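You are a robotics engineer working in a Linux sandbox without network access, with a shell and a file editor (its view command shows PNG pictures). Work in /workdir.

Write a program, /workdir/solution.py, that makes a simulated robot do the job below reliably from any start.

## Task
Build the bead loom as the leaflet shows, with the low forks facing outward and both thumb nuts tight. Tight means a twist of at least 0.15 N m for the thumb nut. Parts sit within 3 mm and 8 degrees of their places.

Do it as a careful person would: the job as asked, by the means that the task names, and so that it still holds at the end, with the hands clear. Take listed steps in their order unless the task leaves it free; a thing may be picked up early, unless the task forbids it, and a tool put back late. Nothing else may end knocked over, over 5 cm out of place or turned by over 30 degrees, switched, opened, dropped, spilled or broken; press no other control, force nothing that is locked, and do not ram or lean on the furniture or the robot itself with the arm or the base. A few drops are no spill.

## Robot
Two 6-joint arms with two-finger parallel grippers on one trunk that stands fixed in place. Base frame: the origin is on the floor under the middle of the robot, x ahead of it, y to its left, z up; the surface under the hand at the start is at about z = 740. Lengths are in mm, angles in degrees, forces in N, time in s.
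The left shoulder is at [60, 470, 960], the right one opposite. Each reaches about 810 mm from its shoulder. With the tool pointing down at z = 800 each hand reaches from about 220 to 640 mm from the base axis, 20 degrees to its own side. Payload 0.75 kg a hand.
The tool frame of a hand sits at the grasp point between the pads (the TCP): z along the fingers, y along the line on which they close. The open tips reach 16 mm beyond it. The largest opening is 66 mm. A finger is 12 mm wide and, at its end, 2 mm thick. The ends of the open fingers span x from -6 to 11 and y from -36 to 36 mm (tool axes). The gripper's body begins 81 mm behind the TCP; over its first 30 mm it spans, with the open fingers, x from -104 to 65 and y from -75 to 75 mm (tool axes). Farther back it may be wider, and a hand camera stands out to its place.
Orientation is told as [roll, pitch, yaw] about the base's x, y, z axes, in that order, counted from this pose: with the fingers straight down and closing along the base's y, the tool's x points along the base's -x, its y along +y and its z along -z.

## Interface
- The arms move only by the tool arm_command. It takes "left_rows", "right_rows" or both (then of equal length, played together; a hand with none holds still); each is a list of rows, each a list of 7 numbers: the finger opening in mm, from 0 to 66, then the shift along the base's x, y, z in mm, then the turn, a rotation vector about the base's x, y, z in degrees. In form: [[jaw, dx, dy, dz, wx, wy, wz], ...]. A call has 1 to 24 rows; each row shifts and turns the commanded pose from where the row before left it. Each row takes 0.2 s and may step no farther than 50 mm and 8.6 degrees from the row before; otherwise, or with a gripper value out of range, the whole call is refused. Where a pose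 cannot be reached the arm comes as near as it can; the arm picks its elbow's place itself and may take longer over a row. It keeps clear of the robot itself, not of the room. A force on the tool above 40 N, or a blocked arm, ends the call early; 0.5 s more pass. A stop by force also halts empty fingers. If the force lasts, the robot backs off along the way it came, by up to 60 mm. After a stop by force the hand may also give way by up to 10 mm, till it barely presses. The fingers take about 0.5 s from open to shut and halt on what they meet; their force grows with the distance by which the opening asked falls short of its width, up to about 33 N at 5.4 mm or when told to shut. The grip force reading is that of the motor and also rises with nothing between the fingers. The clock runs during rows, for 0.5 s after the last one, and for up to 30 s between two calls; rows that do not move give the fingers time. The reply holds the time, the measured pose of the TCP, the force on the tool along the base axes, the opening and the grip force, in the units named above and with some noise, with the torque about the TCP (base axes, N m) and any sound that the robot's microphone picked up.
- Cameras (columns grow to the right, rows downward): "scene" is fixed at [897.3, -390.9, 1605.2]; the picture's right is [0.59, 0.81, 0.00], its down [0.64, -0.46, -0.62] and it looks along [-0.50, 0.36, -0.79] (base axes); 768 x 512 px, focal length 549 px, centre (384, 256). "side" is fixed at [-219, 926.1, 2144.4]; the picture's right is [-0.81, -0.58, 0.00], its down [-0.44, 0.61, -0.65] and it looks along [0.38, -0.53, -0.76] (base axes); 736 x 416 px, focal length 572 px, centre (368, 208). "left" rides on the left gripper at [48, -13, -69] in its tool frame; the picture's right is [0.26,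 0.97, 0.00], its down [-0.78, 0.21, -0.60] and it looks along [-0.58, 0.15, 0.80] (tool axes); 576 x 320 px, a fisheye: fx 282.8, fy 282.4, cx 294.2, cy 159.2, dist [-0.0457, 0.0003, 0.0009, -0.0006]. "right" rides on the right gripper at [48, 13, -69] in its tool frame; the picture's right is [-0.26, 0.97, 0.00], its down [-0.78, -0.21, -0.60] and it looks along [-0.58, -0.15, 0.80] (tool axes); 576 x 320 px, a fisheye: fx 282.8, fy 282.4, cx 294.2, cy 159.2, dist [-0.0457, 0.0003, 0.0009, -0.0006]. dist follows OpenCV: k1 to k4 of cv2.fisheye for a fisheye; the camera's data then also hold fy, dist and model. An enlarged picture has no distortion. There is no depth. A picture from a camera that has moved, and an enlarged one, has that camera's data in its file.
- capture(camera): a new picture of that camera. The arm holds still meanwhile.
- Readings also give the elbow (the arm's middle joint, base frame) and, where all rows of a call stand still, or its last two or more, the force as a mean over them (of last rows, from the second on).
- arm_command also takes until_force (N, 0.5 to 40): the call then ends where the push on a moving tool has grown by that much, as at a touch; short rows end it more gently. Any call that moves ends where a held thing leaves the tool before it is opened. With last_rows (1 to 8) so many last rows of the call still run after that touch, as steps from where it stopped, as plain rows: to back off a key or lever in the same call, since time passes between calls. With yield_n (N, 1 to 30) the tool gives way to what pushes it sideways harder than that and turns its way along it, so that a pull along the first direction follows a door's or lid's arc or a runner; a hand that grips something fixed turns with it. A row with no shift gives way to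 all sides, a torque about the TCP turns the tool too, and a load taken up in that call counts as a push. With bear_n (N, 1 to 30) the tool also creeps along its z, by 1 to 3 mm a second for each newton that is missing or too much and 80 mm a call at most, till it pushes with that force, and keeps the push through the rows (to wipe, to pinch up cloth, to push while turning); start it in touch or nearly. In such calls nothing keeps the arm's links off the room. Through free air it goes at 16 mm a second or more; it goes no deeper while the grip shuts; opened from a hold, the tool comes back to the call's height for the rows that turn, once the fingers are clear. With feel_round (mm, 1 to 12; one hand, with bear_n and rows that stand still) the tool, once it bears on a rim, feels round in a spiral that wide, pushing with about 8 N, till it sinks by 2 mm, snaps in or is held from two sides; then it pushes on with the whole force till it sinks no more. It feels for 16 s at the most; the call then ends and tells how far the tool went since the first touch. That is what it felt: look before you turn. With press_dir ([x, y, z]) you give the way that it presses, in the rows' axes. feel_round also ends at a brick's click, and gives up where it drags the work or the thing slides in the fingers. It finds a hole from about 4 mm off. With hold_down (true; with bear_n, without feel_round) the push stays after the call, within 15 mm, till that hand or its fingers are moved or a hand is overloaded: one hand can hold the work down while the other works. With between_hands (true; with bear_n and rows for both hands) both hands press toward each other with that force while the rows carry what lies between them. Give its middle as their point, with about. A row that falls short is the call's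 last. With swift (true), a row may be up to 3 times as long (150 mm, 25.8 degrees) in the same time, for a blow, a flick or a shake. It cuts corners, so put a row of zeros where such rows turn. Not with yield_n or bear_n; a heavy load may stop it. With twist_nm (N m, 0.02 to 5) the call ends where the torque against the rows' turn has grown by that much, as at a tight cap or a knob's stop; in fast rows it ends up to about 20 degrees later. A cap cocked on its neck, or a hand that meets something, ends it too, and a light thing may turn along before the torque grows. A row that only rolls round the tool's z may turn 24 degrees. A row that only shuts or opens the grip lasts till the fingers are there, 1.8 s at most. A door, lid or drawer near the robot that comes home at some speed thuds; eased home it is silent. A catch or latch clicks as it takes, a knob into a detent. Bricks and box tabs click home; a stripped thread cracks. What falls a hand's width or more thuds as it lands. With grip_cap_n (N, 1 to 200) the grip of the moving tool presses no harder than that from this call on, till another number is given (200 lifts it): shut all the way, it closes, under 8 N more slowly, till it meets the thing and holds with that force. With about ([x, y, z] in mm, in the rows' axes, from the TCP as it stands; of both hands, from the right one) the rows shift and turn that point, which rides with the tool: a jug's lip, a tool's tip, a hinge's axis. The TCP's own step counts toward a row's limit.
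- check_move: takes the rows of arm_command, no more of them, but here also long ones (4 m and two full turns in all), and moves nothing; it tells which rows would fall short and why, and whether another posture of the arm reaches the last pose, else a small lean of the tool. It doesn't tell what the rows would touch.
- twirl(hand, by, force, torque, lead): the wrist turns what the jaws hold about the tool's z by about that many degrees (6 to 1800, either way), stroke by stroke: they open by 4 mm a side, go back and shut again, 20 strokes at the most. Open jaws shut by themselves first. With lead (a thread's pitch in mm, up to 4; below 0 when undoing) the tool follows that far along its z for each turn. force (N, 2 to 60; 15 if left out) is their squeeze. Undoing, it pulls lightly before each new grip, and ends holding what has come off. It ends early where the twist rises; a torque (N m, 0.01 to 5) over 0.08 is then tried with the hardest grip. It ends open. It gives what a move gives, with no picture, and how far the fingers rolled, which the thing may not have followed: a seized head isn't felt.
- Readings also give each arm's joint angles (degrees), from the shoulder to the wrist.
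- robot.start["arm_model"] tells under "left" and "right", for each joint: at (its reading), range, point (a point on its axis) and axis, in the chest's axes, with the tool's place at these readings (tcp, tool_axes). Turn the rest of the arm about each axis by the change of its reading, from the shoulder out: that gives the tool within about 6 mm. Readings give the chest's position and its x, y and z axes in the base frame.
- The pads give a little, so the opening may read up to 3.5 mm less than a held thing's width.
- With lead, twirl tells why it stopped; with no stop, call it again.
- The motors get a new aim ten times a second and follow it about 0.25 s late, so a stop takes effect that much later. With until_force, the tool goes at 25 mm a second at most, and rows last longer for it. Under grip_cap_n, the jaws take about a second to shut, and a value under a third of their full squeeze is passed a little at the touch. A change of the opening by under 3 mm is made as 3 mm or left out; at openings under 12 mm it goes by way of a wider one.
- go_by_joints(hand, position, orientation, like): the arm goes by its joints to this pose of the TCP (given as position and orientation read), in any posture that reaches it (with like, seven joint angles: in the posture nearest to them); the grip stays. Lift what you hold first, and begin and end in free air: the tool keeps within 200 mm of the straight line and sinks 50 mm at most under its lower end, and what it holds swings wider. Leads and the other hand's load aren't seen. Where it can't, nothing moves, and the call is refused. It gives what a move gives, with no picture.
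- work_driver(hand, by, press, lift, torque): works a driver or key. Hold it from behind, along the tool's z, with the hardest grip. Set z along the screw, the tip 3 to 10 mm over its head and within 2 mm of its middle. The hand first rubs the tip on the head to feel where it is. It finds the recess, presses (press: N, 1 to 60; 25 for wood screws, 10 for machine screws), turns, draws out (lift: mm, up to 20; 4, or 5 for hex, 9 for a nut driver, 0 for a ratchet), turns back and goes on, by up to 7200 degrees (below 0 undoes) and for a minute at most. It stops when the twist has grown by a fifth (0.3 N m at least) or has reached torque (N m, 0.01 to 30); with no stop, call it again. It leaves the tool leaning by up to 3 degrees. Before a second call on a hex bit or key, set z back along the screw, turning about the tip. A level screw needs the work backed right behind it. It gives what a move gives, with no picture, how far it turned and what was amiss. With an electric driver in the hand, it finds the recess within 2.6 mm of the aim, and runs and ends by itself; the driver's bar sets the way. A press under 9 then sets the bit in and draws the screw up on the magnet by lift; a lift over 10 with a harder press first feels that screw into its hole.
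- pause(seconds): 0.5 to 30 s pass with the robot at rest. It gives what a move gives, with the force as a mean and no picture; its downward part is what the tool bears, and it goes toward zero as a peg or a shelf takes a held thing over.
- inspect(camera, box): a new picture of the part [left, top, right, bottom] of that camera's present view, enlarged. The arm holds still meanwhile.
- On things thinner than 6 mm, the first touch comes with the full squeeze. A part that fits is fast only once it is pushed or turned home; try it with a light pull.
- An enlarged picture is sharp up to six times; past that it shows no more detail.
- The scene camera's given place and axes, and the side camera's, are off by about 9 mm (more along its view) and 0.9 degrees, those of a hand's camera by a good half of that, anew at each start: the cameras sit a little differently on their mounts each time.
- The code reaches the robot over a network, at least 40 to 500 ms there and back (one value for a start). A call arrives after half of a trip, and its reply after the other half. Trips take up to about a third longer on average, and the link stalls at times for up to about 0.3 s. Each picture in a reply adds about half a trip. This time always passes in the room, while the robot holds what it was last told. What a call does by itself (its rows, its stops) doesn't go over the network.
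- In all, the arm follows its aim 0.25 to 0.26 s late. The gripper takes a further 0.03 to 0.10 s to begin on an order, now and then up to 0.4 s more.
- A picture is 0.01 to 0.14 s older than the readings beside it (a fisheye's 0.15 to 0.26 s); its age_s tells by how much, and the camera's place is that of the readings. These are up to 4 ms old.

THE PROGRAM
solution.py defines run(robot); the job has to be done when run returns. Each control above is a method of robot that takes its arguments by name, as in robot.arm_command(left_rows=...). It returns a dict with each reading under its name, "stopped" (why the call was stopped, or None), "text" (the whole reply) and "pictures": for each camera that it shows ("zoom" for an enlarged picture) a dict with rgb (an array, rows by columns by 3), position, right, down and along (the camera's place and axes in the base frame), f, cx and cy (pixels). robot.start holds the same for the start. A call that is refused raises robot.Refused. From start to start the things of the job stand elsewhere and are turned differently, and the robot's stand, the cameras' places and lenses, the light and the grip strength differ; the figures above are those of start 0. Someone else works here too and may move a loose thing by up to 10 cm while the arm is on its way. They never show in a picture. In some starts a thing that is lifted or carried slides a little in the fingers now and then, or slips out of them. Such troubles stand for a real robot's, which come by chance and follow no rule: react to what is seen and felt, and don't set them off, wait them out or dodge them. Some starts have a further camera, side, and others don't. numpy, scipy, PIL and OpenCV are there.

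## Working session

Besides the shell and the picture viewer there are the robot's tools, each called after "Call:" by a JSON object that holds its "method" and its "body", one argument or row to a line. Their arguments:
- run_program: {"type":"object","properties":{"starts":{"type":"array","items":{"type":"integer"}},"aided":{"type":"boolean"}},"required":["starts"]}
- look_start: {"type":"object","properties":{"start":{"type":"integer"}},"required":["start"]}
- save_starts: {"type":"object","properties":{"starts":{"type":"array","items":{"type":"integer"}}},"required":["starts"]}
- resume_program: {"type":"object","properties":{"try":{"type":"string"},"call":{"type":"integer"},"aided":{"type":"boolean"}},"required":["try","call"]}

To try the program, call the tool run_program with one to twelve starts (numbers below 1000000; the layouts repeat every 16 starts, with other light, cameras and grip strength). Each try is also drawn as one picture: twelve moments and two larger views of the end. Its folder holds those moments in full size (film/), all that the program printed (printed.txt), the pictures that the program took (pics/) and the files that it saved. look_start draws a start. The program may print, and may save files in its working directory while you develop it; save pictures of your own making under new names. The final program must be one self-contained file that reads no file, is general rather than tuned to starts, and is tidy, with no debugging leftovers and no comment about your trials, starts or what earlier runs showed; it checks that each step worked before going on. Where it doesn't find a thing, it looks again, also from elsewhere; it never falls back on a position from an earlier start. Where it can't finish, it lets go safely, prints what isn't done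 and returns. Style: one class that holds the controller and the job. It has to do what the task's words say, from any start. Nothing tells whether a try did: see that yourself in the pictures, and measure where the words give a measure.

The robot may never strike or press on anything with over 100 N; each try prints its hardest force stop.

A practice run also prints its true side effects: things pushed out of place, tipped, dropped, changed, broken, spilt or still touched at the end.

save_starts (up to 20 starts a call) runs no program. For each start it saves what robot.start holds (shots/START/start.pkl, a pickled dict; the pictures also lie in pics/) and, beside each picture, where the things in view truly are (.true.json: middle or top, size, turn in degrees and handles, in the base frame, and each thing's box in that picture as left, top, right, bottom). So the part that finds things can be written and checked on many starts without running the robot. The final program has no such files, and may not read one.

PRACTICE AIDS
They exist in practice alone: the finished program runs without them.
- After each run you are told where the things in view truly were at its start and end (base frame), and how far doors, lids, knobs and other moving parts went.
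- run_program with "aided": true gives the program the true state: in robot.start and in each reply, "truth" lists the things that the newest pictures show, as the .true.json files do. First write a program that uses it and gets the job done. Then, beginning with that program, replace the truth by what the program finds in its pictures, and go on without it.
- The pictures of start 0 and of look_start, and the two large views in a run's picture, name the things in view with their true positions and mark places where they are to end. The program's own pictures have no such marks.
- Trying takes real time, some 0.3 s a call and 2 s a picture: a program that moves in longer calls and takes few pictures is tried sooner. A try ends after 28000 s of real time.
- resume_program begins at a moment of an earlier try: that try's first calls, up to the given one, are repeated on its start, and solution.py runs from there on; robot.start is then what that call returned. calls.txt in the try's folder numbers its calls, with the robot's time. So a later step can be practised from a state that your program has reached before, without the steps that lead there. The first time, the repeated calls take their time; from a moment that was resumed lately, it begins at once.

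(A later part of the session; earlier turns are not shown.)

```bash
cd /workdir && cat src/d_sight.py src/e_plan.py
```

```text
# --------------------------------------------------------------------------- seeing

FAINT = 0.02


def camera_pose(picture):
    left, _, right = np.linalg.svd(np.array([picture["right"], picture["down"], picture["along"]], float).T)
    return frame(picture["position"], left @ right)


def view_of(picture):
    """A picture in logarithmic colours, so that an edge counts the same in light and shade."""
    image = cv2.GaussianBlur(np.log(picture["rgb"].astype(np.float32) + 25), (0, 0), 0.7)
    centre = np.array([picture["cx"], picture["cy"]]) - 0.5
    return Record(image=image, pose=camera_pose(picture), f=picture["f"], centre=centre, spreads=[])


def project(view, points):
    local = (points - view.pose[:3, 3]) @ view.pose[:3, :3]
    return local[..., :2] / np.maximum(local[..., 2:], 1e-3) * view.f + view.centre


def inside(view, pixels, border=3):
    return ((pixels > border) & (pixels < np.array(view.image.shape[1::-1]) - border)).all(-1)


def sample(image, pixels):
    grid = pixels.reshape(len(pixels), -1, 2).astype(np.float32)
    values = cv2.remap(image, grid, None, cv2.INTER_LINEAR, borderMode=cv2.BORDER_REPLICATE)
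    return values.reshape(pixels.shape[:-1] + image.shape[2:])


def hidden(points, eye, solids):
    """Which points lie behind one of the convex solids, each an array of planes."""
    result = np.zeros(len(points), bool)
    for planes in solids:
        near = points @ planes[:, :3].T + planes[:, 3]
        far = planes[:, :3] @ eye + planes[:, 3]
        cross = near / np.where(abs(near - far) < 1e-9, 1e-9, near - far)
        enter = np.where(near > far, cross, 0).max(1)
        leave = np.where(near <= far, cross, 1).min(1)
        result |= np.maximum(enter, 0) < np.minimum(leave, 1)
    return result


def edges_toward(shape, eye):
    """The shape's edges together with the outlines that its round faces show to an eye."""
    pieces = [shape.edges]
    for start, end, radius in shape.rods:
        axis = unit(end - start)
        across = eye - start - axis * ((eye - start) @ axis)
        part = min(radius / max(length(across), 1e-6), 1)
        for side in (-1, 1):
            offset = radius * (part * unit(across) + side * math.sqrt(1 - part ** 2) * np.cross(axis, unit(across)))
            pieces.append(line(start + offset, end + offset, shape.pitch))
    return np.vstack(pieces)


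def contours(view, shape, pose, blockers):
    """The points and directions, in the shape's frame, of the edges that the view can show."""
    eye = carry(inverse(pose), view.pose[:3, 3])
    edges = edges_toward(shape, eye)
    edges = edges[inside(view, project(view, carry(pose, edges[:, :3])))]
    edges = edges[~hidden(edges[:, :3], eye, shape.solids + placed(blockers, inverse(pose)))]
    edges = edges[np.unique(project(view, carry(pose, edges[:, :3])) // 3 @ (1, 1000), return_index=True)[1]]
    return edges[:, :3], edges[:, 3:]


def imaged(view, pose, points, tangents):
    """Pixels and unit normals of edge points."""
    pixels = project(view, carry(pose, points))
    along = unit(project(view, carry(pose, points + 0.1 * tangents)) - pixels)
    return pixels, along[:, ::-1] * (1, -1)


def edge_profiles(view, pixels, normals, reach):
    """How clearly an edge runs across each normal, at each whole pixel from -reach to reach."""
    along = normals[:, ::-1] * (1, -1)
    grid = (pixels[:, None, None] + normals[:, None, None] * np.arange(-reach - 2, reach + 3)[:, None, None]
            + along[:, None, None] * np.array([-1.5, 0, 1.5])[:, None])
    colours = sample(view.image, grid)
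    across = np.linalg.norm((colours[:, 2:] - colours[:, :-2]).mean(2), axis=-1) / 2
    lengthwise = np.linalg.norm(colours[:, 1:-1, 2] - colours[:, 1:-1, 0], axis=-1) / 3
    return across, across ** 2 / (across ** 2 + 4 * lengthwise ** 2 + FAINT ** 2)


def edge_offsets(view, pixels, normals, width):
    """For each point the offset of the likeliest edge within about width pixels, and its clearness."""
    reach = int(2.5 * width) + 2
    strength, clearness = edge_profiles(view, pixels, normals, reach)
    before, middle, after = strength[:, :-2], strength[:, 1:-1], strength[:, 2:]
    peak = (middle > before) & (middle >= after)
    offsets = np.arange(-reach, reach + 1) + np.where(
        peak, (after - before) / np.maximum(2 * (2 * middle - before - after), 1e-9), 0)
    merit = peak * clearness[:, 1:-1] * np.exp(-0.5 * (offsets / width) ** 2)
    rank = merit * np.minimum(middle, 0.15) ** 0.5
    best = np.arange(len(pixels)), rank.argmax(1)
    return offsets[best], merit[best]


def edge_slopes(view, pose, points, normals):
    """Pixels that each point moves along its normal for a unit twist of the pose."""
    arms = points @ pose[:3, :3].T
    local = (arms + pose[:3, 3] - view.pose[:3, 3]) @ view.pose[:3, :3]
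    depth = local[:, 2:]
    slopes = np.c_[normals, -(normals * local[:, :2]).sum(1, keepdims=True) / depth] * view.f / depth
    slopes = slopes @ view.pose[:3, :3].T
    return np.c_[slopes, np.cross(arms, slopes) * RADIAN]


def refine(view, shape, pose, expected, doubt, blockers=(), width=4.0):
    """Draws the shape's edges onto those of the view; doubt is the covariance about the expected pose."""
    prior = np.linalg.inv(doubt)
    found = Record(pose=pose, start=expected, weight=np.zeros((6, 6)), score=0.0, weakest=0.0, count=0, size=shape.radius)
    for step in range(12):
        if step % 4 == 0:
            points, tangents = contours(view, shape, pose, blockers)
        if len(points) < 8:
            return found
        pixels, normals = imaged(view, pose, points, tangents)
        offsets, merit = edge_offsets(view, pixels, normals, width)
        slopes = edge_slopes(view, pose, points, normals)
        weight = slopes.T * merit / (0.7 * width) ** 2
        change = np.linalg.solve(weight @ slopes + prior, weight @ offsets + prior @ twist_between(pose, expected))
        pose, width = nudged(pose, change), max(1.2, width * 0.78)
    weakest = np.linalg.eigvals(np.linalg.solve(normals.T @ normals + np.eye(2) * 1e-3, normals.T * merit @ normals)).real.min()
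    return Record(pose=pose, start=expected, weight=weight @ slopes * min(1.0, 80 / len(points)), score=float(merit.mean()),
                  weakest=weakest, count=len(points), size=shape.radius)


def edge_field(image):
    """Per pixel a complex number: its size tells how clear an edge is, its angle twice the edge's normal."""
    across, down = (cv2.Sobel(image, cv2.CV_32F, *order, scale=1 / 8) for order in ((1, 0), (0, 1)))
    doubled = ((across + 1j * down) ** 2).sum(-1)
    return doubled / ((across ** 2 + down ** 2).sum(-1) + FAINT ** 2)


def spread_edges(view, level):
    """For eight directions, how near each pixel of the halved view lies to an edge; each level looks twice as far."""
    if not view.spreads:
        field = edge_field(view.image)
        sharp = [np.maximum((field * np.exp(-0.25j * math.pi * k)).real, 0).astype(np.float32) ** 2 for k in range(8)]
        view.spreads.append(np.array([cv2.pyrDown(cv2.dilate(layer, np.ones((3, 3)))) for layer in sharp]))
    while len(view.spreads) <= level:
        size = 2 ** len(view.spreads) + 1
        disc = cv2.getStructuringElement(cv2.MORPH_ELLIPSE, (size, size))
        view.spreads.append(np.array([cv2.blur(cv2.dilate(layer, disc), (size, size)) for layer in view.spreads[-1]]))
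    return view.spreads[level]


def guesses(view, shape, expected, doubt, blockers):
    """The most promising poses within the doubt, from a swarm that draws together step by step."""
    points, tangents = contours(view, shape, expected, blockers)
    if len(points) < 8:
        return []
    chance = np.random.default_rng(0)
    some = chance.permutation(len(points))[:140]
    pixels, normals = imaged(view, expected, points[some], tangents[some])
    slopes = np.stack([edge_slopes(view, expected, points[some], 0 * normals + axis) for axis in np.eye(2)], 1)
    root = np.linalg.cholesky(doubt)
    slopes = slopes @ root
    layers = np.round(np.arctan2(normals[:, 1], normals[:, 0]) * 8 / math.pi).astype(int) % 8
    moves, ways = np.linalg.eigh(np.einsum("nij,nik->jk", slopes, slopes) / len(some))
    moves = np.sqrt(np.maximum(moves, 1e-6))
    swarm = chance.normal(size=(2500, 6)) * 1.3
    for level in [*range(int(np.clip(math.log2(length(moves) / 4), 0, 3)), -1, -1), 0]:
        nearness = spread_edges(view, level)
        spots = np.rint((pixels + np.einsum("nij,kj->kni", slopes, swarm)) / 2).astype(int)
        spots = np.clip(spots, 0, np.array(nearness.shape[:0:-1]) - 1)
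        merit = nearness[layers, spots[..., 1], spots[..., 0]].mean(1) - 0.003 * (swarm ** 2).sum(1)
        leaders = swarm[distinct((swarm @ ways) * moves, merit, 2.0 * 2 ** level, 12)]
        steps = chance.normal(size=(len(leaders), 120, 6)) * np.minimum(1.6 * 2 ** level / moves, 0.6)
        swarm = np.vstack([leaders, (leaders[:, None] + steps @ ways.T).reshape(-1, 6)])
    return [nudged(expected, root @ twist) for twist in leaders[:4]]


def distinct(places, merit, apart, count):
    """Indices of the best places that lie apart from each other."""
    merit, chosen = np.array(merit, float), []
    while len(chosen) < count and np.isfinite(merit.max()):
        chosen.append(int(merit.argmax()))
        merit[np.linalg.norm(places - places[chosen[-1]], axis=1) < apart] = -np.inf
    return chosen


def credit(fit):
    """A fit's score, which counts less where only a few edges are in view."""
    return fit.score * min(fit.count, 40) / 40


def proof(fit):
    """How surely a fit shows the thing: many edges have to match, and in every direction, unlike those of a plain ridge."""
    return min(fit.score, fit.weakest + 0.1) * min(fit.count / (40 if fit.size < 100 else 100), 1)


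def locate(view, shape, expected, doubt, blockers=()):
    """The pose within the doubt at which the shape fits the view best."""
    prior = np.linalg.inv(doubt)

    def merit(fit):
        twist = twist_between(expected, fit.pose)
        return credit(fit) - 0.003 * twist @ prior @ twist

    starts = [expected] + guesses(view, shape, expected, doubt, blockers)
    return max((refine(view, shape, pose, expected, doubt, blockers) for pose in starts), key=merit)


def outline(shape, way):
    """An even sample of the edges that the shape shows to an eye in this direction."""
    if way not in shape.outlines:
        eye = shape.middle + unit(way) * (200 + 2 * shape.radius)
        edges = edges_toward(shape, eye)
        edges = edges[~hidden(edges[:, :3], eye, shape.solids)]
        edges = edges[np.unique(np.cross(edges[:, :3], unit(way)) // 1.5, axis=0, return_index=True)[1]]
        count = 60 if shape.radius < 70 else 160
        shape.outlines[way] = edges[np.linspace(0, len(edges) - 1, count).round().astype(int)]
    return shape.outlines[way]


def sweep(view, shape, stances, places, step):
    """How well the shape's edges meet those of the view, at each of some neighbouring places in each stance."""
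    centre, eye, axes = places.mean(0), view.pose[:3, 3], stances[:, :3, :3]
    ways = np.rint(5 * unit(eye - centre) @ axes).astype(int)
    edges = np.array([outline(shape, tuple(way)) for way in ways.tolist()])
    points = edges[..., :3] @ axes.swapaxes(1, 2) + stances[:, None, :3, 3]
    along = project(view, centre + points + edges[..., 3:] @ axes.swapaxes(1, 2)) - project(view, centre + points)
    layers = np.rint(np.arctan2(-along[..., 0], along[..., 1]) * 8 / math.pi).astype(np.int32) % 8
    nearness = spread_edges(view, int(np.clip(round(math.log2(step * view.f / length(eye - centre) / 4)), 0, 3)))
    nearness = np.pad(nearness - 0.5 * nearness.mean(0), ((0, 0), (1, 1), (1, 1)), constant_values=0.15)
    _, rows, columns = nearness.shape
    x, y, z = np.moveaxis(points @ view.pose[:3, :3], -1, 0).astype(np.float32)
    merits = []
    for dx, dy, dz in ((places - eye) @ view.pose[:3, :3]).tolist():
        scale = float(view.f / 2) / np.maximum(z + dz, 1)
        column = np.clip((x + dx) * scale + float(view.centre[0] / 2 + 1.5), 0, columns - 1).astype(np.int32)
        row = np.clip((y + dy) * scale + float(view.centre[1] / 2 + 1.5), 0, rows - 1).astype(np.int32)
        merits.append(nearness.take((layers * rows + row) * columns + column).mean(1))
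    return np.array(merits)


def proposals(view, shape, colour, stances, places, step):
    """The likeliest poses of a shape of this colour, in one of the stances at one of the places."""
    count = 10 + min(len(stances) // 10, 50)
    tile = max(0.3 * length(places.mean(0) - view.pose[:3, 3]), shape.radius)
    tiles = places[:, :2] // tile @ (1, 1000)
    merits = np.zeros((len(places), len(stances)))
    for number in np.unique(tiles):
        merits[tiles == number] = sweep(view, shape, stances, places[tiles == number], step)
    best = np.argsort(-merits, axis=None)[:60 * count]
    poses = [shifted(stances[index % len(stances)], places[index // len(stances)]) for index in best]
    marks = np.array([carry(pose, shape.middle + np.eye(3) * shape.radius).ravel() for pose in poses])
    merits = merits.flat[best] + [has_colour(view, pose, colour) for pose in poses]
    return [poses[index] for index in distinct(marks, merits, 4 * step, count)]


def likeliest(fits):
    """Of the fits at the place of the surest one, that which accounts for the most edges."""
    surest = max(fits, key=proof)
    return max((fit for fit in fits if length(fit.middle - surest.middle) < 8), key=lambda fit: fit.count * (proof(fit) - 0.3))


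def has_colour(view, pose, colour):
    """Whether a part at this pose looks right: a spool's thread, a nut's brass, or the glints along a bar's steel coil.

    Only a hand's view is sharp enough for the brass and the glints."""
    eye = carry(inverse(pose), view.pose[:3, 3])

    def colours_at(points):
        colours = sample(view.image, project(view, carry(pose, points)))
        return colours, *np.median(colours.reshape(-1, 3), 0)

    if colour == "steel":
        facing = [about_y(angle) @ unit(eye * (1, 0, 1)) * 5.5 for angle in (-28, 0, 28)]
        colours, red, _, blue = colours_at(np.arange(-38, 39)[:, None, None] * np.array([0, 1, 0]) + facing)
        return red - blue < 0.42 and (not view.arm or np.percentile(abs(colours[2:] - colours[:-2]).mean(-1), 75) > 0.055)
    if colour == "brass" and view.arm:
        _, _, green, blue = colours_at(list(itertools.product((-5, 0, 5), (-5, 0, 5), (4, 10))))
        return green - blue > 0.4
    if colour in STUDS:
        facing = [about_z(angle) @ unit(eye * (1, 1, 0)) * 16 for angle in (-30, 0, 30)]
        _, red, green, _ = colours_at([point + UP * height for point in facing for height in (10, 16, 22)])
        return green - red > 0.1 if colour == "teal" else red - green > 0.4
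    return True


def spread(*deviations):
    return np.diag(np.array(deviations, float) ** 2)


# --------------------------------------------------------------------------- grips and room

NUT_OFFSET = 2.5
TIP = np.array([2.8, 0, 16])
ALONG_PADS = (1, 0, 1, 0, 1, 0)
TRUNK_FRONT, TRUNK_TOP = 190.0, 845.0


def grip(point, spin, lean, back, width, cost=0.0):
    """A way to hold a part at a point: spun about the part's z, and leaning about the line on which the fingers close."""
    axes = about_z(spin) @ about_y(lean) @ TOOL_DOWN
    return Record(pose=frame(point - axes[:, 2] * back, axes), width=width, cost=cost + min(lean ** 2 / 900, 4), lean=lean)


def round_grips(low, top, width):
    """Grips across a round part from all sides; from above, the fingertips come down to the low height."""
    grips = []
    for lean in range(-171, 181, 9):
        slant = min(abs(lean), 180 - abs(lean))
        height = low + min(slant, 45) / 45 * (top / 2 + 1.5 - low)
        grips.append(grip((0, 0, height if abs(lean) <= 90 else top - height), 0, lean, 16 - min(slant, 45) / 6, width))
        grips[-1].pose = grips[-1].pose @ frame((-NUT_OFFSET, 0, 0))
    return grips


def upright_grips():
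    grips = []
    for lean, spin in itertools.product(range(-135, 136, 9), (0, 180)):
        if abs(lean) <= 45:
            grips += [grip((-10, 0, 46), spin, lean, 11, 12, 0.8), grip((4, 0, 26), spin + 90, lean, 9, 56, 1.5)]
        if abs(lean) >= 36:
            grips.append(grip((4, 0, 24), spin + 90, lean, 14, 56, 2.5))
        grips.append(grip((0, 0, 20), spin, lean, 12, 12))
    return grips


def shaft_grips(width):
    choices = [(0, 9 if width > 15 else 11, 0), (0, 13.5, 1.5), (-26, 12, 3), (26, 12, 3)]
    return [grip((0, along, 0), 90, lean, back, width, cost) for lean in range(-40, 41, 10) for along, back, cost in choices]


def handle_grips():
    """Shut fingertips in a mortise."""
    return [Record(pose=frame(axes=axes) @ frame(UP * 9 - TIP), width=0, cost=(lean / 22) ** 2)
            for lean in (0, 10, 20, 30) for way in range(0, 360, 30 if lean else 360) for spin in (0, 180)
            for axes in [rotation(about_z(way)[:, 0] * lean) @ about_z(spin) @ TOOL_DOWN]]


def kind(shape, rests, grips=(), axis=None, turns=(np.eye(4),), sure=0.5):
    """A sort of thing: its shape, the poses in which it rests on a flat top (the right way up first), its grips, the
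    axis about which it is round, the turns that leave it the same, and the least score of a true sighting."""
    corners = abs(shape.bulks[:, :3]) + shape.bulks[:, 3:6]
    size = (np.linalg.norm(corners[:, :2], axis=1) + shape.bulks[:, 6]).max()
    rests = [frame(np.r_[-(axes @ shape.middle)[:2] * (tilt != 0), height], axes)
             for roll, tilt, height in rests for axes in [about_y(tilt) @ about_z(roll)]]
    return Record(shape=shape, rests=rests, grips=sorted(grips, key=lambda hold: hold.cost), axis=axis, turns=turns,
                  sure=sure, size=size)


def kinds():
    spins = [flat(0, 0, 0, angle) for angle in range(0, 360, 15)]
    rolls = [frame(axes=about_y(angle) @ about_z(end)) for angle in range(0, 360, 9) for end in (0, 180)]
    level = (0, 0, 0)
    return {
        "base": kind(base_shape(), [level]),
        "block": kind(block_shape(), [level]),
        "cradle": kind(cradle_shape(), [level], sure=0.4),
        "spool": kind(spool_shape(), [level, (0, 90, 16.7)], round_grips(12, SPOOL_HEIGHT, 33), 2, spins, 0.4),
        "nut": kind(nut_shape(), [level, (0, 90, 11.6), (0, 180, 13)], round_grips(3, 13, 24), 2, spins, 0.4),
        "cup": kind(cup_shape(), [level, (0, 90, 21), (0, 180, 28)], round_grips(12, 28, 42), 2, spins, 0.4),
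        "upright": kind(upright_shape(), [(0, 0, TENON), (90, 90, 6), (-90, 90, 6), (180, 90, 24), (0, 90, 32)],
                        upright_grips(), sure=0.45),
        "roller": kind(shaft_shape(10.8, 42.5, 5), [(0, 0, 10.8)], shaft_grips(22), 1, rolls, 0.35),
        "bar": kind(shaft_shape(6, 42, 2.5), [(0, 0, 6)], shaft_grips(12), 1, rolls, 0.3),
    }


def yaws(sort, rest, step):
    """The turns about the vertical that tell a resting thing apart."""
    if sort.axis is not None and abs(rest[2, sort.axis]) > 0.99:
        return [0.0]
    return np.arange(0, 180 if sort.axis == 1 else 360, step)


def tumbles(sort):
    """Poses over the origin in which a part that has fallen may lean on other things."""
    heights = (np.arange(180) + 0.5) / 90 - 1
    stances = []
    for number, height in enumerate(heights):
        for spin in range(0, 360, 15) if sort.axis is None else [0]:
            axes = about_z(137.508 * number) @ about_y(math.acos(height) / RADIAN) @ about_z(spin)
            axes = axes @ about_x(90) if sort.axis == 1 else axes
            stances.append(frame(np.r_[-(axes @ sort.shape.middle)[:2], -(sort.shape.edges[:, :3] @ axes[2]).min()], axes))
    return stances


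def seat(sort, pose, depth, colour=None):
    """A place on the base for a sort of part, which goes in by this depth."""
    return Record(sort=sort, pose=pose, depth=depth, colour=colour, thing=None)


def leaflet_steps():
    """The seats on the base, step by step."""
    def shafts(sort, fork, depth, colour=None):
        return [seat(sort, flat(end * (122 + fork[0]), 30, PLATE + fork[1]), depth, colour) for end in (1, -1)]

    return [
        [seat("spool", flat(*stud, PLATE), STUD_TOP - PLATE, colour) for colour, stud in STUDS.items()],
        [seat("nut", flat(*stud, NUT_FOOT), STUD_TOP - NUT_FOOT, "brass") for stud in STUDS.values()],
        [seat("cup", flat(*RECESS, PLATE - RECESS_DEPTH), RECESS_DEPTH)],
        [seat("upright", flat(x, y, PLATE, 0 if x > 0 else 180), TENON) for x, y in MORTISES],
        shafts("roller", LOW_FORK, 21.0),
        shafts("bar", HIGH_FORK, 16.5, "steel"),
    ]


def distances(points, bulks):
    """For each point the distance to the nearest bulk, below zero inside one."""
    beyond = abs(points[..., None, :] - bulks[:, :3]) - bulks[:, 3:6]
    sideways = np.linalg.norm(np.maximum(beyond[..., :2], 0), axis=-1) + np.minimum(beyond[..., :2].max(-1), 0) - bulks[:, 6]
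    outside = np.hypot(np.maximum(sideways, 0), np.maximum(beyond[..., 2], 0))
    return (outside + np.minimum(np.maximum(sideways, beyond[..., 2]), 0)).min(-1)


def least_distance(points, obstacles):
    """The distance from the points to the nearest obstacle, as far as it is under 40 mm."""
    least = 40.0
    for place, sort in obstacles:
        near = points[np.linalg.norm(points - carry(place, sort.shape.middle), axis=1) < sort.shape.radius + 40]
        if len(near):
            least = min(least, distances(carry(inverse(place), near), sort.shape.bulks).min())
    return least


def trunk_distance(points):
    return np.maximum(points[:, 0] - TRUNK_FRONT, points[:, 2] - TRUNK_TOP).min()


def reach_strain(arm, wrists):
    """What it costs to hold the wrist at these places: nothing well within reach, OUT_OF_REACH and more beyond it."""
    offset = np.asarray(wrists) - arm.shoulder
    spare = arm.upper + arm.fore - np.linalg.norm(offset, axis=-1) - np.maximum(-offset[..., 2] - 10, 0) * 0.35
    return np.where(spare > 13, np.maximum(65 - spare, 0) ** 2 / 1200, OUT_OF_REACH + (13 - spare) * 0.15)


def strain(arm, pose):
    """What it costs to hold the tool at one or many poses: reach, joint limits and a straight wrist count."""
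    cost, q = reach_strain(arm, pose[..., :3, 3] - pose[..., :3, 2] * arm.hand), joint_angles(arm, pose)
    spare = np.minimum(q - arm.limits[0], arm.limits[1] - q)
    roll, bend, spin = q[..., 3], q[..., 4], q[..., 5]
    barred = (cost >= OUT_OF_REACH) | (spare < (0, 2.5, 2.5, 10, 10, 10)).any(-1) | (bend < 12) | (abs(roll) > 110)
    return np.where(barred, np.inf, cost + (np.maximum(35 - bend, 0) / 20) ** 2 + (spin / 300) ** 2 + (roll / 100) ** 2)


def grip_costs(arm, places, grips, turns):
    """Per place, grip and turn of a part onto itself, what the grip costs as far as the arm and the table decide it."""
    tools = np.array(places)[:, None, None] @ np.array(turns) @ np.array([hold.pose for hold in grips])[:, None]
    costs, steep = np.full(tools.shape[:3], np.inf), tools[..., 2, 2] < -0.5
    tools, corners = tools[steep], hand_corners(arm.side)
    low = (tools[:, 2, :3] @ corners.T).min(1, initial=0) + tools[:, 2, 3] < TABLE - 2
    costs[steep] = np.where(low, np.inf, strain(arm, tools) + (np.arccos(np.minimum(-tools[:, 2, 2], 1)) / RADIAN / 42) ** 2)
    return costs + np.array([hold.cost / 2 for hold in grips])[:, None]


def cheapest_path(costs, tolls, ends):
    """The cheapest way from place 0 to one of the end places, as (place, grip) pairs: taken up, set down, and so on.

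    costs holds a row for each place and a column for each grip; the toll of a place is paid for setting down there."""
    values = np.where(ends, tolls, np.inf)
    while True:
        onward = costs + values[:, None]
        totals = costs + onward.min(0)
        better = np.where(ends, values, totals.min(1) + tolls)
        if np.array_equal(better, values):
            break
        values = better
    path, place = [], 0
    while not ends[place] and totals[place].min() < np.inf:
        hold = totals[place].argmin()
        path += [(place, hold), (onward[:, hold].argmin(), hold)]
        place = path[-1][0]
    return path, totals[0].min()


def within_reach(arm, pose):
    wrist = pose[:3, 3] - pose[:3, 2] * arm.hand - arm.shoulder
    return shifted(pose, unit(wrist) * min(arm.upper + arm.fore - 11 - length(wrist), 0))


# --------------------------------------------------------------------------- sliding the base

OUT_OF_REACH = 8.0
PASS_ON = 3.0
SLIDING_RADIUS = 150.0
MOST_OVERHANG = 20.0
STRIDE, RAKE = 10.0, 40.0


def spun(stands, points):
    """Per stand (x, y, yaw) of the base, where points of the base lie over the table."""
    turn = np.exp(1j * RADIAN * stands[..., 2:])
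    place = stands[..., :1] + 1j * stands[..., 1:2] + turn * (points[:, 0] + 1j * points[:, 1])
    return np.stack([place.real, place.imag, TABLE + points[:, 2] + 0 * place.real], -1)


def gaps(stands, points):
    """Per stand of the base, how far points on the table lie outside its outline."""
    local = (points[:, 0] - stands[..., :1] + 1j * (points[:, 1] - stands[..., 1:2])) * np.exp(-1j * RADIAN * stands[..., 2:])
    x, y = abs(local.real) - 160, abs(local.imag) - 95
    return np.hypot(np.maximum(x, 0), np.maximum(y, 0)) + np.minimum(np.maximum(x, y), 0)


def slid(stand, handle, ways, count):
    """The stands that the base passes while a point of it is drawn along each of the ways."""
    stands, track = np.tile(stand, (len(ways), 1)), []
    for _ in range(count):
        lever = spun(stands, handle[None])[:, 0, :2] - stands[:, :2]
        across = lever[:, ::-1] * (-1, 1)
        turn = (across * ways).sum(1, keepdims=True) * STRIDE / (SLIDING_RADIUS ** 2 + handle[:2] @ handle[:2])
        stands = stands + np.c_[ways * STRIDE - across * turn, turn / RADIAN]
        track.append(stands)
    return np.stack(track, 1)


def wrist_places(arm, pose, grips, turns):
    """Where the wrist may be to hold a part at a pose, and what each choice costs."""
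    choices = {}
    for hold, turn in itertools.product(grips, turns):
        tool = pose @ turn @ hold.pose
        lean = angle_between(tool[:3, 2], -UP)
        if lean < 38:
            wrist = tool[:3, 3] - tool[:3, 2] * arm.hand
            key, cost = tuple(np.round(wrist[:2] / 35)), hold.cost + (lean / 30) ** 2
            choices[key] = min(choices.get(key, (np.inf,)), (cost, *wrist))
    choices = np.array(list(choices.values()))
    return choices[:, 1:], choices[:, 0]
```

```bash
cd /workdir && cat src/f_class.py
```

```text
# --------------------------------------------------------------------------- the robot at its job

WIDE_LENS = [60, 0, 516, 320]
JOINT_PLAY = np.array([0.3, 0.7, 0.4, 0.05, 0.05, 0.25])
JOINT_STIFFNESS = np.array([1.3, 3.5, 4.0, 1.3, 2.5, 0.15])
SLACK = spread(0.5, 0.5, 0.5, 0.12, 0.12, 0.12)
MODEL_ERROR = spread(0.12, 0.12, 0.12, 0.1, 0.1, 0.1)
SOCKETED = spread(0.3, 0.3, 0.2, 1, 0.5, 1)
NOTCHED = spread(0.8, 1.5, 0.5, 0.3, 0.1, 0.7)
SEATED, STANDING = spread(0.7, 0.7, 0.7, 1, 1, 1), spread(2.5, 2.5, 0.15, 0.2, 0.2, 3)
ASKEW = spread(2, 2, 3.5, 3, 3, 3)
ROW_SHIFT, ROW_TURN, ROW_ROLL, ROWS = 42.0, 8.0, 23.0, 24
STROKE, LEAD_IN, PITCH = 270.0, 4.8, 1.0
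WORK_AREA = ((190, 760), (-570, 570))
BEYOND_DOUBT = 0.15
MOST_SETBACKS = 14
TIGHT, FIRM_TWIST = 0.15, 0.2


class Setback(Exception):
    """A step did not work out, and left it in doubt where these things are."""

    def __init__(self, reason, *things):
        super().__init__(reason)
        self.things = things


def read_pose(reading, name):
    roll, pitch, yaw = reading[name + "_orientation"]
    return frame(reading[name + "_position"], about_z(yaw) @ about_y(pitch) @ about_x(roll) @ TOOL_DOWN)


class LoomBuilder:
    """Keeps one Gaussian belief about arms, cameras and parts, moves the arms by it, and builds the loom."""

    def __init__(self, robot):
        self.robot = robot
        self.mean, self.doubt = np.zeros(0), np.zeros((0, 0))
        self.kinds = kinds()
        self.things = []
        self.arms = [self.new_arm(name) for name in ("left", "right")]
        self.cameras = [Record(name=name, picture=picture, slot=self.unknown(spread(8, 8, 10, 0.8, 0.8, 0.8)))
                        for name, picture in robot.start["pictures"].items() if name in ("scene", "side")]
        self.base = self.new_thing("base", "base")
        self.block = self.new_thing("block", "parts block")
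        self.cradle = self.new_thing("cradle", "bar cradle")
        self.spools = {colour: self.new_thing("spool", colour + " spool", colour) for colour in STUDS}
        self.nuts = [self.new_thing("nut", "thumb nut", "brass") for _ in STUDS]
        self.cup = self.new_thing("cup", "bead cup")
        self.uprights = [self.new_thing("upright", "upright") for _ in SOCKETS]
        self.rollers = [self.new_thing("roller", "warp roller") for _ in range(2)]
        self.bars = [self.new_thing("bar", "spring bar", "steel") for _ in range(2)]
        for upright, socket in zip(self.uprights, SOCKETS):
            self.put(upright, flat(*socket, BLOCK), SOCKETED, self.block)
        for shaft, (x, z) in zip(self.rollers + self.bars, NOTCHES):
            self.put(shaft, flat(x, 0, z), NOTCHED, self.cradle)
        for thing in self.things:
            thing.homes = [(thing.parent, thing.rest)] if thing.parent else []
        self.steps = leaflet_steps()
        self.front, self.back, self.far_views = None, 650.0, []
        self.doubted, self.failed_goals, self.vain_pulls = (), [], 0

    # ----------------------------------------------------------------------- belief

    def unknown(self, doubt):
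        """Adds six unknowns to the belief and gives their indices."""
        slot = np.arange(6) + len(self.mean)
        self.mean, self.doubt = np.r_[self.mean, np.zeros(6)], np.pad(self.doubt, (0, 6))
        self.loosen(slot, doubt)
        return slot

    def loosen(self, slot, doubt, memory=1.0):
        """Adds doubt to six unknowns, of whose past value only the given share is kept."""
        self.mean[slot] *= memory
        self.doubt[slot] *= memory
        self.doubt[:, slot] *= memory
        self.doubt[np.ix_(slot, slot)] += doubt

    def new_arm(self, name):
        start = self.robot.start
        arm = arm_geometry(name, start)
        arm.zeros = self.unknown(spread(1.0, 0.9, 1.1, 3.5, 2.5, 3.0))
        arm.mount = self.unknown(spread(5, 5, 5, 0.3, 0.3, 0.3))
        arm.eye = self.unknown(spread(5, 5, 7, 0.6, 0.6, 0.6))
        arm.slack = self.unknown(SLACK)
        self.note_arm(arm, start)
        arm.aim = joint_angles(arm, frame(arm.read[:3, 3] + UP * 6, TOOL_DOWN))
        arm.centre, arm.sag, arm.looked = arm.aim - arm.q, 0.0, arm.q
        arm.lens, arm.tips, arm.gauged, arm.calibrated = None, [], False, False
        arm.jaw, arm.held, arm.width, arm.free, arm.adrift = 66.0, None, 0.0, None, False
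        return arm

    def new_thing(self, sort, name, colour=None):
        thing = Record(name=name, sort=sort, colour=colour, kind=self.kinds[sort], slot=self.unknown(np.eye(6)), rest=None,
                       last=None, parent=None, holder=None, done=False, missed=0, twist=0.0)
        self.things.append(thing)
        return thing

    def put(self, thing, rest, doubt, parent=None, holder=None):
        """Believes anew that the thing rests at this pose: on the table, on a parent or in a hand."""
        if thing.holder:
            thing.holder.held = None
        if holder:
            holder.held = thing
        thing.rest, thing.parent, thing.holder = rest, parent, holder
        self.loosen(thing.slot, doubt, 0.0)

    def tool(self, arm, q=None, mean=None):
        """Where the tool truly is when the joints read q."""
        mean = self.mean if mean is None else mean
        pose = tool_pose(arm, (arm.q if q is None else q) + mean[arm.zeros])
        return nudged(self.mounting(arm, mean) @ pose, mean[arm.slack])

    @staticmethod
    def mounting(arm, mean):
        return nudged(frame(arm.shoulder), mean[arm.mount]) @ frame(-arm.shoulder)

    def readings_for(self, arm, pose):
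        """What the joints read when the tool truly is at the pose."""
        bare = inverse(self.mounting(arm, self.mean)) @ nudged(pose, -self.mean[arm.slack])
        return joint_angles(arm, bare) - self.mean[arm.zeros]

    def pose(self, thing, mean=None):
        own = self.own_pose(thing, mean)
        if thing.holder:
            return self.tool(thing.holder, None, mean) @ own
        return self.pose(thing.parent, mean) @ own if thing.parent else own

    def own_pose(self, thing, mean=None):
        """The pose of a thing in the frame of the hand that holds it or of the parent that bears it."""
        return nudged(thing.rest, (self.mean if mean is None else mean)[thing.slot])

    def family(self, thing):
        """The parts that the thing's sockets or notches hold in place, and the shape that they make with it."""
        parts = [other for other in self.things if other.parent is thing and other.rest is not None
                 and (thing is not self.base or other.done and other.sort == "upright")]
        if not parts:
            return parts, thing.kind.shape
        return parts, assembly([(thing.kind.shape, np.eye(4))] + [(part.kind.shape, self.own_pose(part)) for part in parts])

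    def seats(self):
        return [seat for step in self.steps for seat in step]

    def known(self, spared=()):
        return [thing for thing in self.things if thing.rest is not None and not any(thing is other for other in spared)
                and (not thing.parent or thing.parent.rest is not None)]

    # ----------------------------------------------------------------------- looking

    def look(self, arm):
        """A view from a hand's camera."""
        view = view_of(self.robot.inspect(camera=arm.name, box=WIDE_LENS)["pictures"]["zoom"])
        if arm.lens is None:
            arm.lens = inverse(arm.read) @ view.pose
        memory = math.exp(-length(arm.q - arm.looked) / 40)
        self.loosen(arm.slack, SLACK * (1 - memory ** 2), memory)
        arm.looked = arm.q
        view.arm, view.q, view.limbs = arm, arm.q, self.limbs(arm)
        if not arm.gauged and arm.opening > 64:
            self.see_fingers(view)
        return view

    def look_from(self, camera, corners):
        """An enlarged view from a fixed camera that takes in these points, or None if it sees none of them."""
        whole = view_of(camera.picture)
        pixels = project(whole, corners).clip(0, whole.image.shape[1::-1]).astype(int)
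        if np.ptp(pixels, axis=0).min() < 30:
            return None
        box = np.r_[pixels.min(0), pixels.max(0)].tolist()
        view = view_of(self.robot.inspect(camera=camera.name, box=box)["pictures"]["zoom"])
        view.arm, view.camera, view.given, view.limbs = None, camera, view.pose, self.limbs(None)
        return view

    def viewpoint(self, view, mean):
        if view.arm:
            return self.tool(view.arm, view.q, mean) @ nudged(view.arm.lens, mean[view.arm.eye])
        return nudged(view.given, mean[view.camera.slot])

    def limbs(self, looking):
        """The solids of both hands, and of the arms but the one that looks."""
        solids, corners = [], np.array(list(itertools.product((-32, 32), repeat=3)))
        for arm in self.arms:
            solids += placed(hand_solids(round(arm.opening)), self.tool(arm))
            if arm is not looking:
                elbow, wrist, _ = skeleton(arm, arm.q)
                solids += [hull(np.vstack([corners + a, corners + b])) for a, b in ((arm.shoulder, elbow), (elbow, wrist))]
        return solids

    def blockers(self, view, spared):
        """The solids that may hide something from the view: the arms and all things but the spared ones."""
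        return view.limbs + [solid for thing in self.known(spared) for solid in placed(thing.kind.shape.solids, self.pose(thing))]

    def sight(self, view, shape, where, blockers, leeway=MODEL_ERROR):
        """Fits a shape whose pose is where(mean) to the view, without changing the belief."""
        view.pose = self.viewpoint(view, self.mean)
        expected = where(self.mean)
        slopes = np.zeros((6, len(self.mean)))
        for index in range(0, len(self.mean), 6):
            for offset, step in enumerate([None] + list(np.eye(6))):
                mean = self.mean.copy()
                mean[index:index + 6] += 0.01 * (np.arange(1, 7) ** 0.5 if step is None else step)
                twist = twist_between(expected, view.pose @ inverse(self.viewpoint(view, mean)) @ where(mean)) / 0.01
                if step is not None:
                    slopes[:, index + offset - 1] = twist
                elif abs(twist).max() < 1e-4:
                    break
        doubt = slopes @ self.doubt @ slopes.T + leeway
        fit = locate(view, shape, expected, doubt, blockers)
        fit.doubt, fit.slopes, fit.twist = doubt, slopes, twist_between(expected, fit.pose)
        fit.surprise = math.sqrt(fit.twist @ np.linalg.solve(doubt, fit.twist))
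        return fit

    def learn(self, fit):
        gain = self.doubt @ fit.slopes.T @ np.linalg.inv(fit.doubt)
        settled = np.linalg.inv(np.linalg.inv(fit.doubt) + fit.weight)
        self.mean = self.mean + gain @ fit.twist
        self.doubt = self.doubt - gain @ (fit.doubt - settled) @ gain.T

    def measure(self, view, thing):
        parts, shape = self.family(thing)
        return self.sight(view, shape, lambda mean: self.pose(thing, mean), self.blockers(view, [thing, *parts]))

    def observe(self, view, thing, least=0.0, strict=False):
        """Learns a thing's pose from a view; tells whether it was seen where it is believed, with at least this proof.

        If strict, a thing that is in plain view but not there is a setback."""
        fit = self.measure(view, thing)
        if strict and fit.count > 100 and fit.score < 0.7 * thing.kind.sure:
            raise Setback(f"the {thing.name} has moved", thing)
        if fit.count < 20 or fit.score < thing.kind.sure or proof(fit) < least:
            return False
        self.learn(fit)
        return True

    def expect(self, view, thing):
        """Measures a thing that has to be in the view, after the parent that bears it."""
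        unseen = [thing.parent] if thing.parent and not self.observe(view, thing.parent) else []
        if not self.observe(view, thing):
            raise Setback(f"the {thing.name} is not seen where it should be", *unseen, thing)

    def see_fingers(self, view):
        """Learns from the open fingers' edges how the camera sits on the hand, once three views agree on it."""
        arm = view.arm
        fit = self.sight(view, finger_shape(arm.opening), lambda mean: self.tool(arm, None, mean), [])
        if fit.score > 0.8:
            arm.tips.append(carry(inverse(view.pose) @ fit.pose, (3, 0, 16)))
            if sum(length(tip - arm.tips[-1]) < 0.6 for tip in arm.tips) >= 3:
                self.learn(fit)
                arm.gauged = True

    # ----------------------------------------------------------------------- moving

    @staticmethod
    def note_arm(arm, reading):
        arm.read = read_pose(reading, arm.name)
        arm.q, arm.opening = joint_angles(arm, arm.read), reading[arm.name + "_width"]
        arm.force, arm.twist = np.array(reading[arm.name + "_force"]), -arm.read[:3, 2] @ reading[arm.name + "_moment"]
        arm.joints = list(reading[arm.name + "_joint angles"])

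    def note(self, reading):
        for arm in self.arms:
            self.note_arm(arm, reading)

    def play(self, arm, aims, rest=0, keep=1.0, **options):
        """Moves the arm's aim through these joint angles; tells whether it ran to the end.

        Of what is known about the joints' sag, which a load would falsify, the given share is kept."""
        rows = []
        for start, end in zip([arm.aim] + list(aims), aims):
            count, excess = 1, 2.0
            turn = ROW_TURN if abs(end - start)[:5].max() > 1e-9 else ROW_ROLL
            while excess > 1:
                poses = [tool_pose(arm, q) for q in np.linspace(start, end, count + 1)]
                steps = np.array([twist_between(a, b) for a, b in zip(poses, poses[1:])])
                excess = max(np.linalg.norm(steps[:, :3], axis=1).max() / ROW_SHIFT,
                             np.linalg.norm(steps[:, 3:], axis=1).max() / turn)
                count = math.ceil(count * excess)
            rows += steps.tolist()
        rows = [[float(arm.jaw)] + row for row in rows + [[0.0] * 6] * rest]
        before = arm.q
        for first in range(0, len(rows), ROWS):
            reading = self.robot.arm_command(**{arm.name + "_rows": rows[first:first + ROWS]}, **options)
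            self.note(reading)
            if reading["stopped"] or "out of reach" in reading["text"]:
                for either in self.arms:
                    either.adrift = True
                self.take_aim(arm)
                return False
        if len(aims):
            arm.aim = aims[-1]
        lag, moved = arm.aim - arm.q, arm.q - before
        if moved[1] > 0.35 and arm.force[2] < 8:
            arm.sag = lag[1]
        centre = np.where(abs(moved) > 0.15, lag - np.sign(moved) * JOINT_PLAY,
                          np.clip(arm.centre, lag - JOINT_PLAY, lag + JOINT_PLAY))
        if arm.force[2] < 12:
            arm.centre = centre + keep * (arm.centre - centre)
        return True

    def take_aim(self, arm):
        """A call that ends early leaves the commanded poses unknown; this sets one to hold its arm where it is."""
        arm.aim = arm.q + arm.centre
        pose = tool_pose(arm, arm.aim)
        axes = pose[:3, :3] @ TOOL_DOWN
        angles = [heading(axes[2, :0:-1]), -math.asin(axes[2, 0]) / RADIAN, heading(axes[:2, 0])]
        try:
            self.note(self.robot.go_by_joints(hand=arm.name, position=pose[:3, 3].tolist(), orientation=angles, like=arm.joints))
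            arm.adrift = False
        except self.robot.Refused:
            arm.aim = arm.q

    def aim_for(self, arm, q, start):
        """The aim under which the joints, coming from start, stop at q in spite of friction and sag."""
        way = q - start
        share = np.clip(abs(way) / 0.08, 0, 1) ** 2
        return q + share * (arm.centre + np.sign(way) * JOINT_PLAY) + (1 - share) * (arm.aim - arm.q)

    def steer(self, arm, *poses, rest=0):
        """A short move through free air, by way of these poses."""
        stops = [arm.q] + [self.readings_for(arm, within_reach(arm, pose)) for pose in poses]
        self.nudge(arm, [self.aim_for(arm, q, before) for before, q in zip(stops, stops[1:])], rest, keep=0.0)
        arm.free = None

    def nudge(self, arm, aims, rest=0, keep=1.0):
        """Plays aims that have to run to their end, with whatever is held still in the fingers."""
        whole = self.play(arm, aims, rest, keep)
        if arm.held and not arm.jaw and abs(arm.opening - arm.width) > 4:
            raise Setback(f"the {arm.held.name} has left the fingers", arm.held)
        if not whole:
            raise Setback("the arm was stopped")

    def set_jaw(self, arm, opening):
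        arm.jaw = float(np.clip(opening, 0, 66))
        self.nudge(arm, [], 2)

    def clearance(self, arm, pose, opening, obstacles, load=None):
        """The least distance from the hand, and its load, to the obstacles, the table, the trunk and the leaflet.

        The fingertips count as a little higher than they are: they may just touch what lies under them."""
        hand = hand_points(round(opening), arm.side)
        points = carry(pose, hand) + UP * 2 * (hand[:, 2:] > 10)
        points = points if load is None else np.vstack([points, carry(pose, load)])
        heights = points[:, 2] - TABLE
        behind = (self.back + 0.35 * heights - points[:, 0])[heights < 330]
        near = least_distance(points[heights < 135], obstacles)
        return min(behind.min(initial=40), trunk_distance(points), heights.min(), near)

    def obstacles(self, spared=()):
        return [(self.pose(thing), thing.kind) for thing in self.known(spared) if not thing.holder]

    def travel(self, arm, pose, rest=0):
        """Goes up, across and down to a pose, as low as the things on the table allow."""
        for other in self.arms:
            if other is not arm:
                self.park(other)
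        self.fly(arm, pose)
        self.steer(arm, pose, rest=rest)

    def fly(self, arm, pose):
        if arm.adrift:
            self.take_aim(arm)
        obstacles, start = self.obstacles(), self.tool(arm)
        load = carry(self.own_pose(arm.held), arm.held.kind.shape.edges[::6, :3]) if arm.held else None
        opening = arm.opening if arm.held else max(arm.jaw, arm.opening)
        for height in np.arange(min(start[2, 3], pose[2, 3]), TABLE + 330, 20):
            ends = [self.readings_for(arm, within_reach(arm, shifted(end, UP * max(height - end[2, 3], 0))))
                    for end in (start, pose)]
            count = int(abs(ends[1] - ends[0]) @ (0.5, 0.4, 0.3, 0.2, 0.2, 0.1)) + 3
            if all(self.clearance(arm, self.tool(arm, q), opening, obstacles, load) > 22 for q in np.linspace(*ends, count)):
                break
        last = self.readings_for(arm, within_reach(arm, shifted(pose, UP * min(max(height - pose[2, 3], 0), 15))))
        stops = [arm.q, ends[0], ends[1], last]
        aims = [self.aim_for(arm, q, before) for before, q in zip(stops, stops[1:]) if abs(q - before).max() > 0.3]
        if aims:
            self.nudge(arm, aims, keep=0.0)

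    def park(self, arm):
        """Swings an arm outward, where it hides nothing from the fixed cameras."""
        home = flat(*arm.shoulder, -55 * arm.side) @ frame((210, 0, 15), TOOL_DOWN)
        if length(self.tool(arm)[:3, 3] - home[:3, 3]) > 40:
            self.fly(arm, home)

    def point_slopes(self, arm, point):
        """Shift of a point of the tool, and turn of the tool, per degree of each joint."""
        slopes = jacobian(arm, arm.q)
        slopes[:3] += np.cross(slopes[3:].T * RADIAN, self.tool(arm)[:3, :3] @ point).T
        return slopes

    def wrist_change(self, arm, point, move):
        """The turns of the wrist's joints, which have the least play, that move a point of the tool by x, y and yaw."""
        return np.r_[0, 0, 0, np.linalg.solve(self.point_slopes(arm, point)[[0, 1, 5], 3:], move)]

    def astray(self, arm, goal, point):
        """The x, y and yaw that would bring a point of the tool right over its goal."""
        tool = self.tool(arm)
        return np.r_[(carry(goal, point) - carry(tool, point))[:2], twist_between(tool, goal)[5]]

    def sink(self, arm, goal, point, step, gain=0.6):
        """Lowers the tool by a step while the wrist keeps a point of it over its goal.

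        Tells whether the tool has come to bear on something."""
        slopes, height = self.point_slopes(arm, point), self.miss(arm, goal, point)[1]
        change = np.linalg.solve(slopes, [0, 0, -step, 0, 0, 0])
        change += gain * self.wrist_change(arm, point, self.astray(arm, goal, point))
        if step >= 1:
            change[1] += max(arm.sag - (arm.aim - arm.q)[1] - 0.25, 0)
        centre = arm.centre
        shake = [arm.aim + change + (0, 0, 0, 0, 0, 2.5)] if step < 1 else []
        self.nudge(arm, shake + [arm.aim + change], keep=0.4)
        sunk = height - self.miss(arm, goal, point)[1]
        if sunk > 0.6 * step + 0.3 or not arm.free:
            force = np.clip(arm.force[2], 0, arm.free.force + 2 if arm.free else 8)
            arm.free = Record(force=force, lag=arm.aim - arm.q, owed=0.0)
        elif step:
            arm.centre = centre
            arm.free.owed += step - sunk
        return arm.force[2] > (4 if sunk < 0.6 and arm.free.owed > 8 else arm.free.force + 8)

    def miss(self, arm, goal, point):
        """How far a point of the tool lies beside and above its goal."""
        offset = carry(self.tool(arm), point) - carry(goal, point)
        return length(offset[:2]), offset[2]

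    def settle(self, arm, goal, point, height, tolerance):
        """Comes down, unless the hand touches, to this height with the point right over its goal; tells whether it did."""
        patience = 5
        for _ in range(20):
            beside, above = self.miss(arm, goal, point)
            left = above - height
            if left < 0.8:
                patience -= 1
                if beside < tolerance or patience < 0:
                    break
            if (left > 22 or beside > 5) and arm.force[2] < 8:
                self.steer(arm, shifted(goal, UP * (height + max(left / 2.5, 9))))
            elif self.sink(arm, goal, point, np.clip(left - 0.5, 0, np.clip(0.45 * left, 2, 10))):
                self.unload(arm)
                break
        beside, above = self.miss(arm, goal, point)
        return beside < 2.5 and above < height + 3.5

    def arrive(self, arm, goal, point, height, tolerance):
        if not self.settle(arm, goal, point, height, tolerance):
            self.failed_goals.append(goal)
            raise Setback("the hand did not come to rest at its goal")

    def lower(self, arm, goal, point, mouth):
        """Lowers the tool until it is at its goal or bears lightly on something, and gives the height that is left."""
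        above = self.miss(arm, goal, point)[1]
        for _ in range(30):
            step = 2.5 if above > mouth - 5 else np.clip(above - 3, 2.5, 8)
            bearing = self.sink(arm, goal, point, step, 0.5 if above > mouth - 1.5 else 0.0)
            above = self.miss(arm, goal, point)[1]
            if bearing or above < -0.5 or (above < 1.5 and arm.free.owed > 3):
                break
        return above

    def unload(self, arm):
        """Takes back what the aim has gone on since the hand last sank freely."""
        self.nudge(arm, [arm.q + arm.free.lag])
        arm.free.owed = 0.0

    def ease(self, arm):
        """Takes the aim back to where the hand has got, so that it no longer pulls or presses."""
        self.nudge(arm, [arm.q + arm.centre])

    def stir(self, arm, goal, point, radius):
        """Leads a point of the tool round its goal, turning it to and fro, so that a part that bears on a rim drops in."""
        astray = self.astray(arm, goal, point)
        circle = [about_z(heading(astray) + 45 * step) @ (radius, 0, radius / 2 * (-1) ** step) for step in range(9)]
        self.nudge(arm, [arm.aim + self.wrist_change(arm, point, astray + offset) for offset in circle + [np.zeros(3)]])

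    def rise(self, arm, height, rest=0):
        start = self.tool(arm)
        self.steer(arm, shifted(start, UP * min(5, height / 2)))
        self.steer(arm, shifted(start, UP * height * 0.4), shifted(start, UP * height), rest=rest)
```

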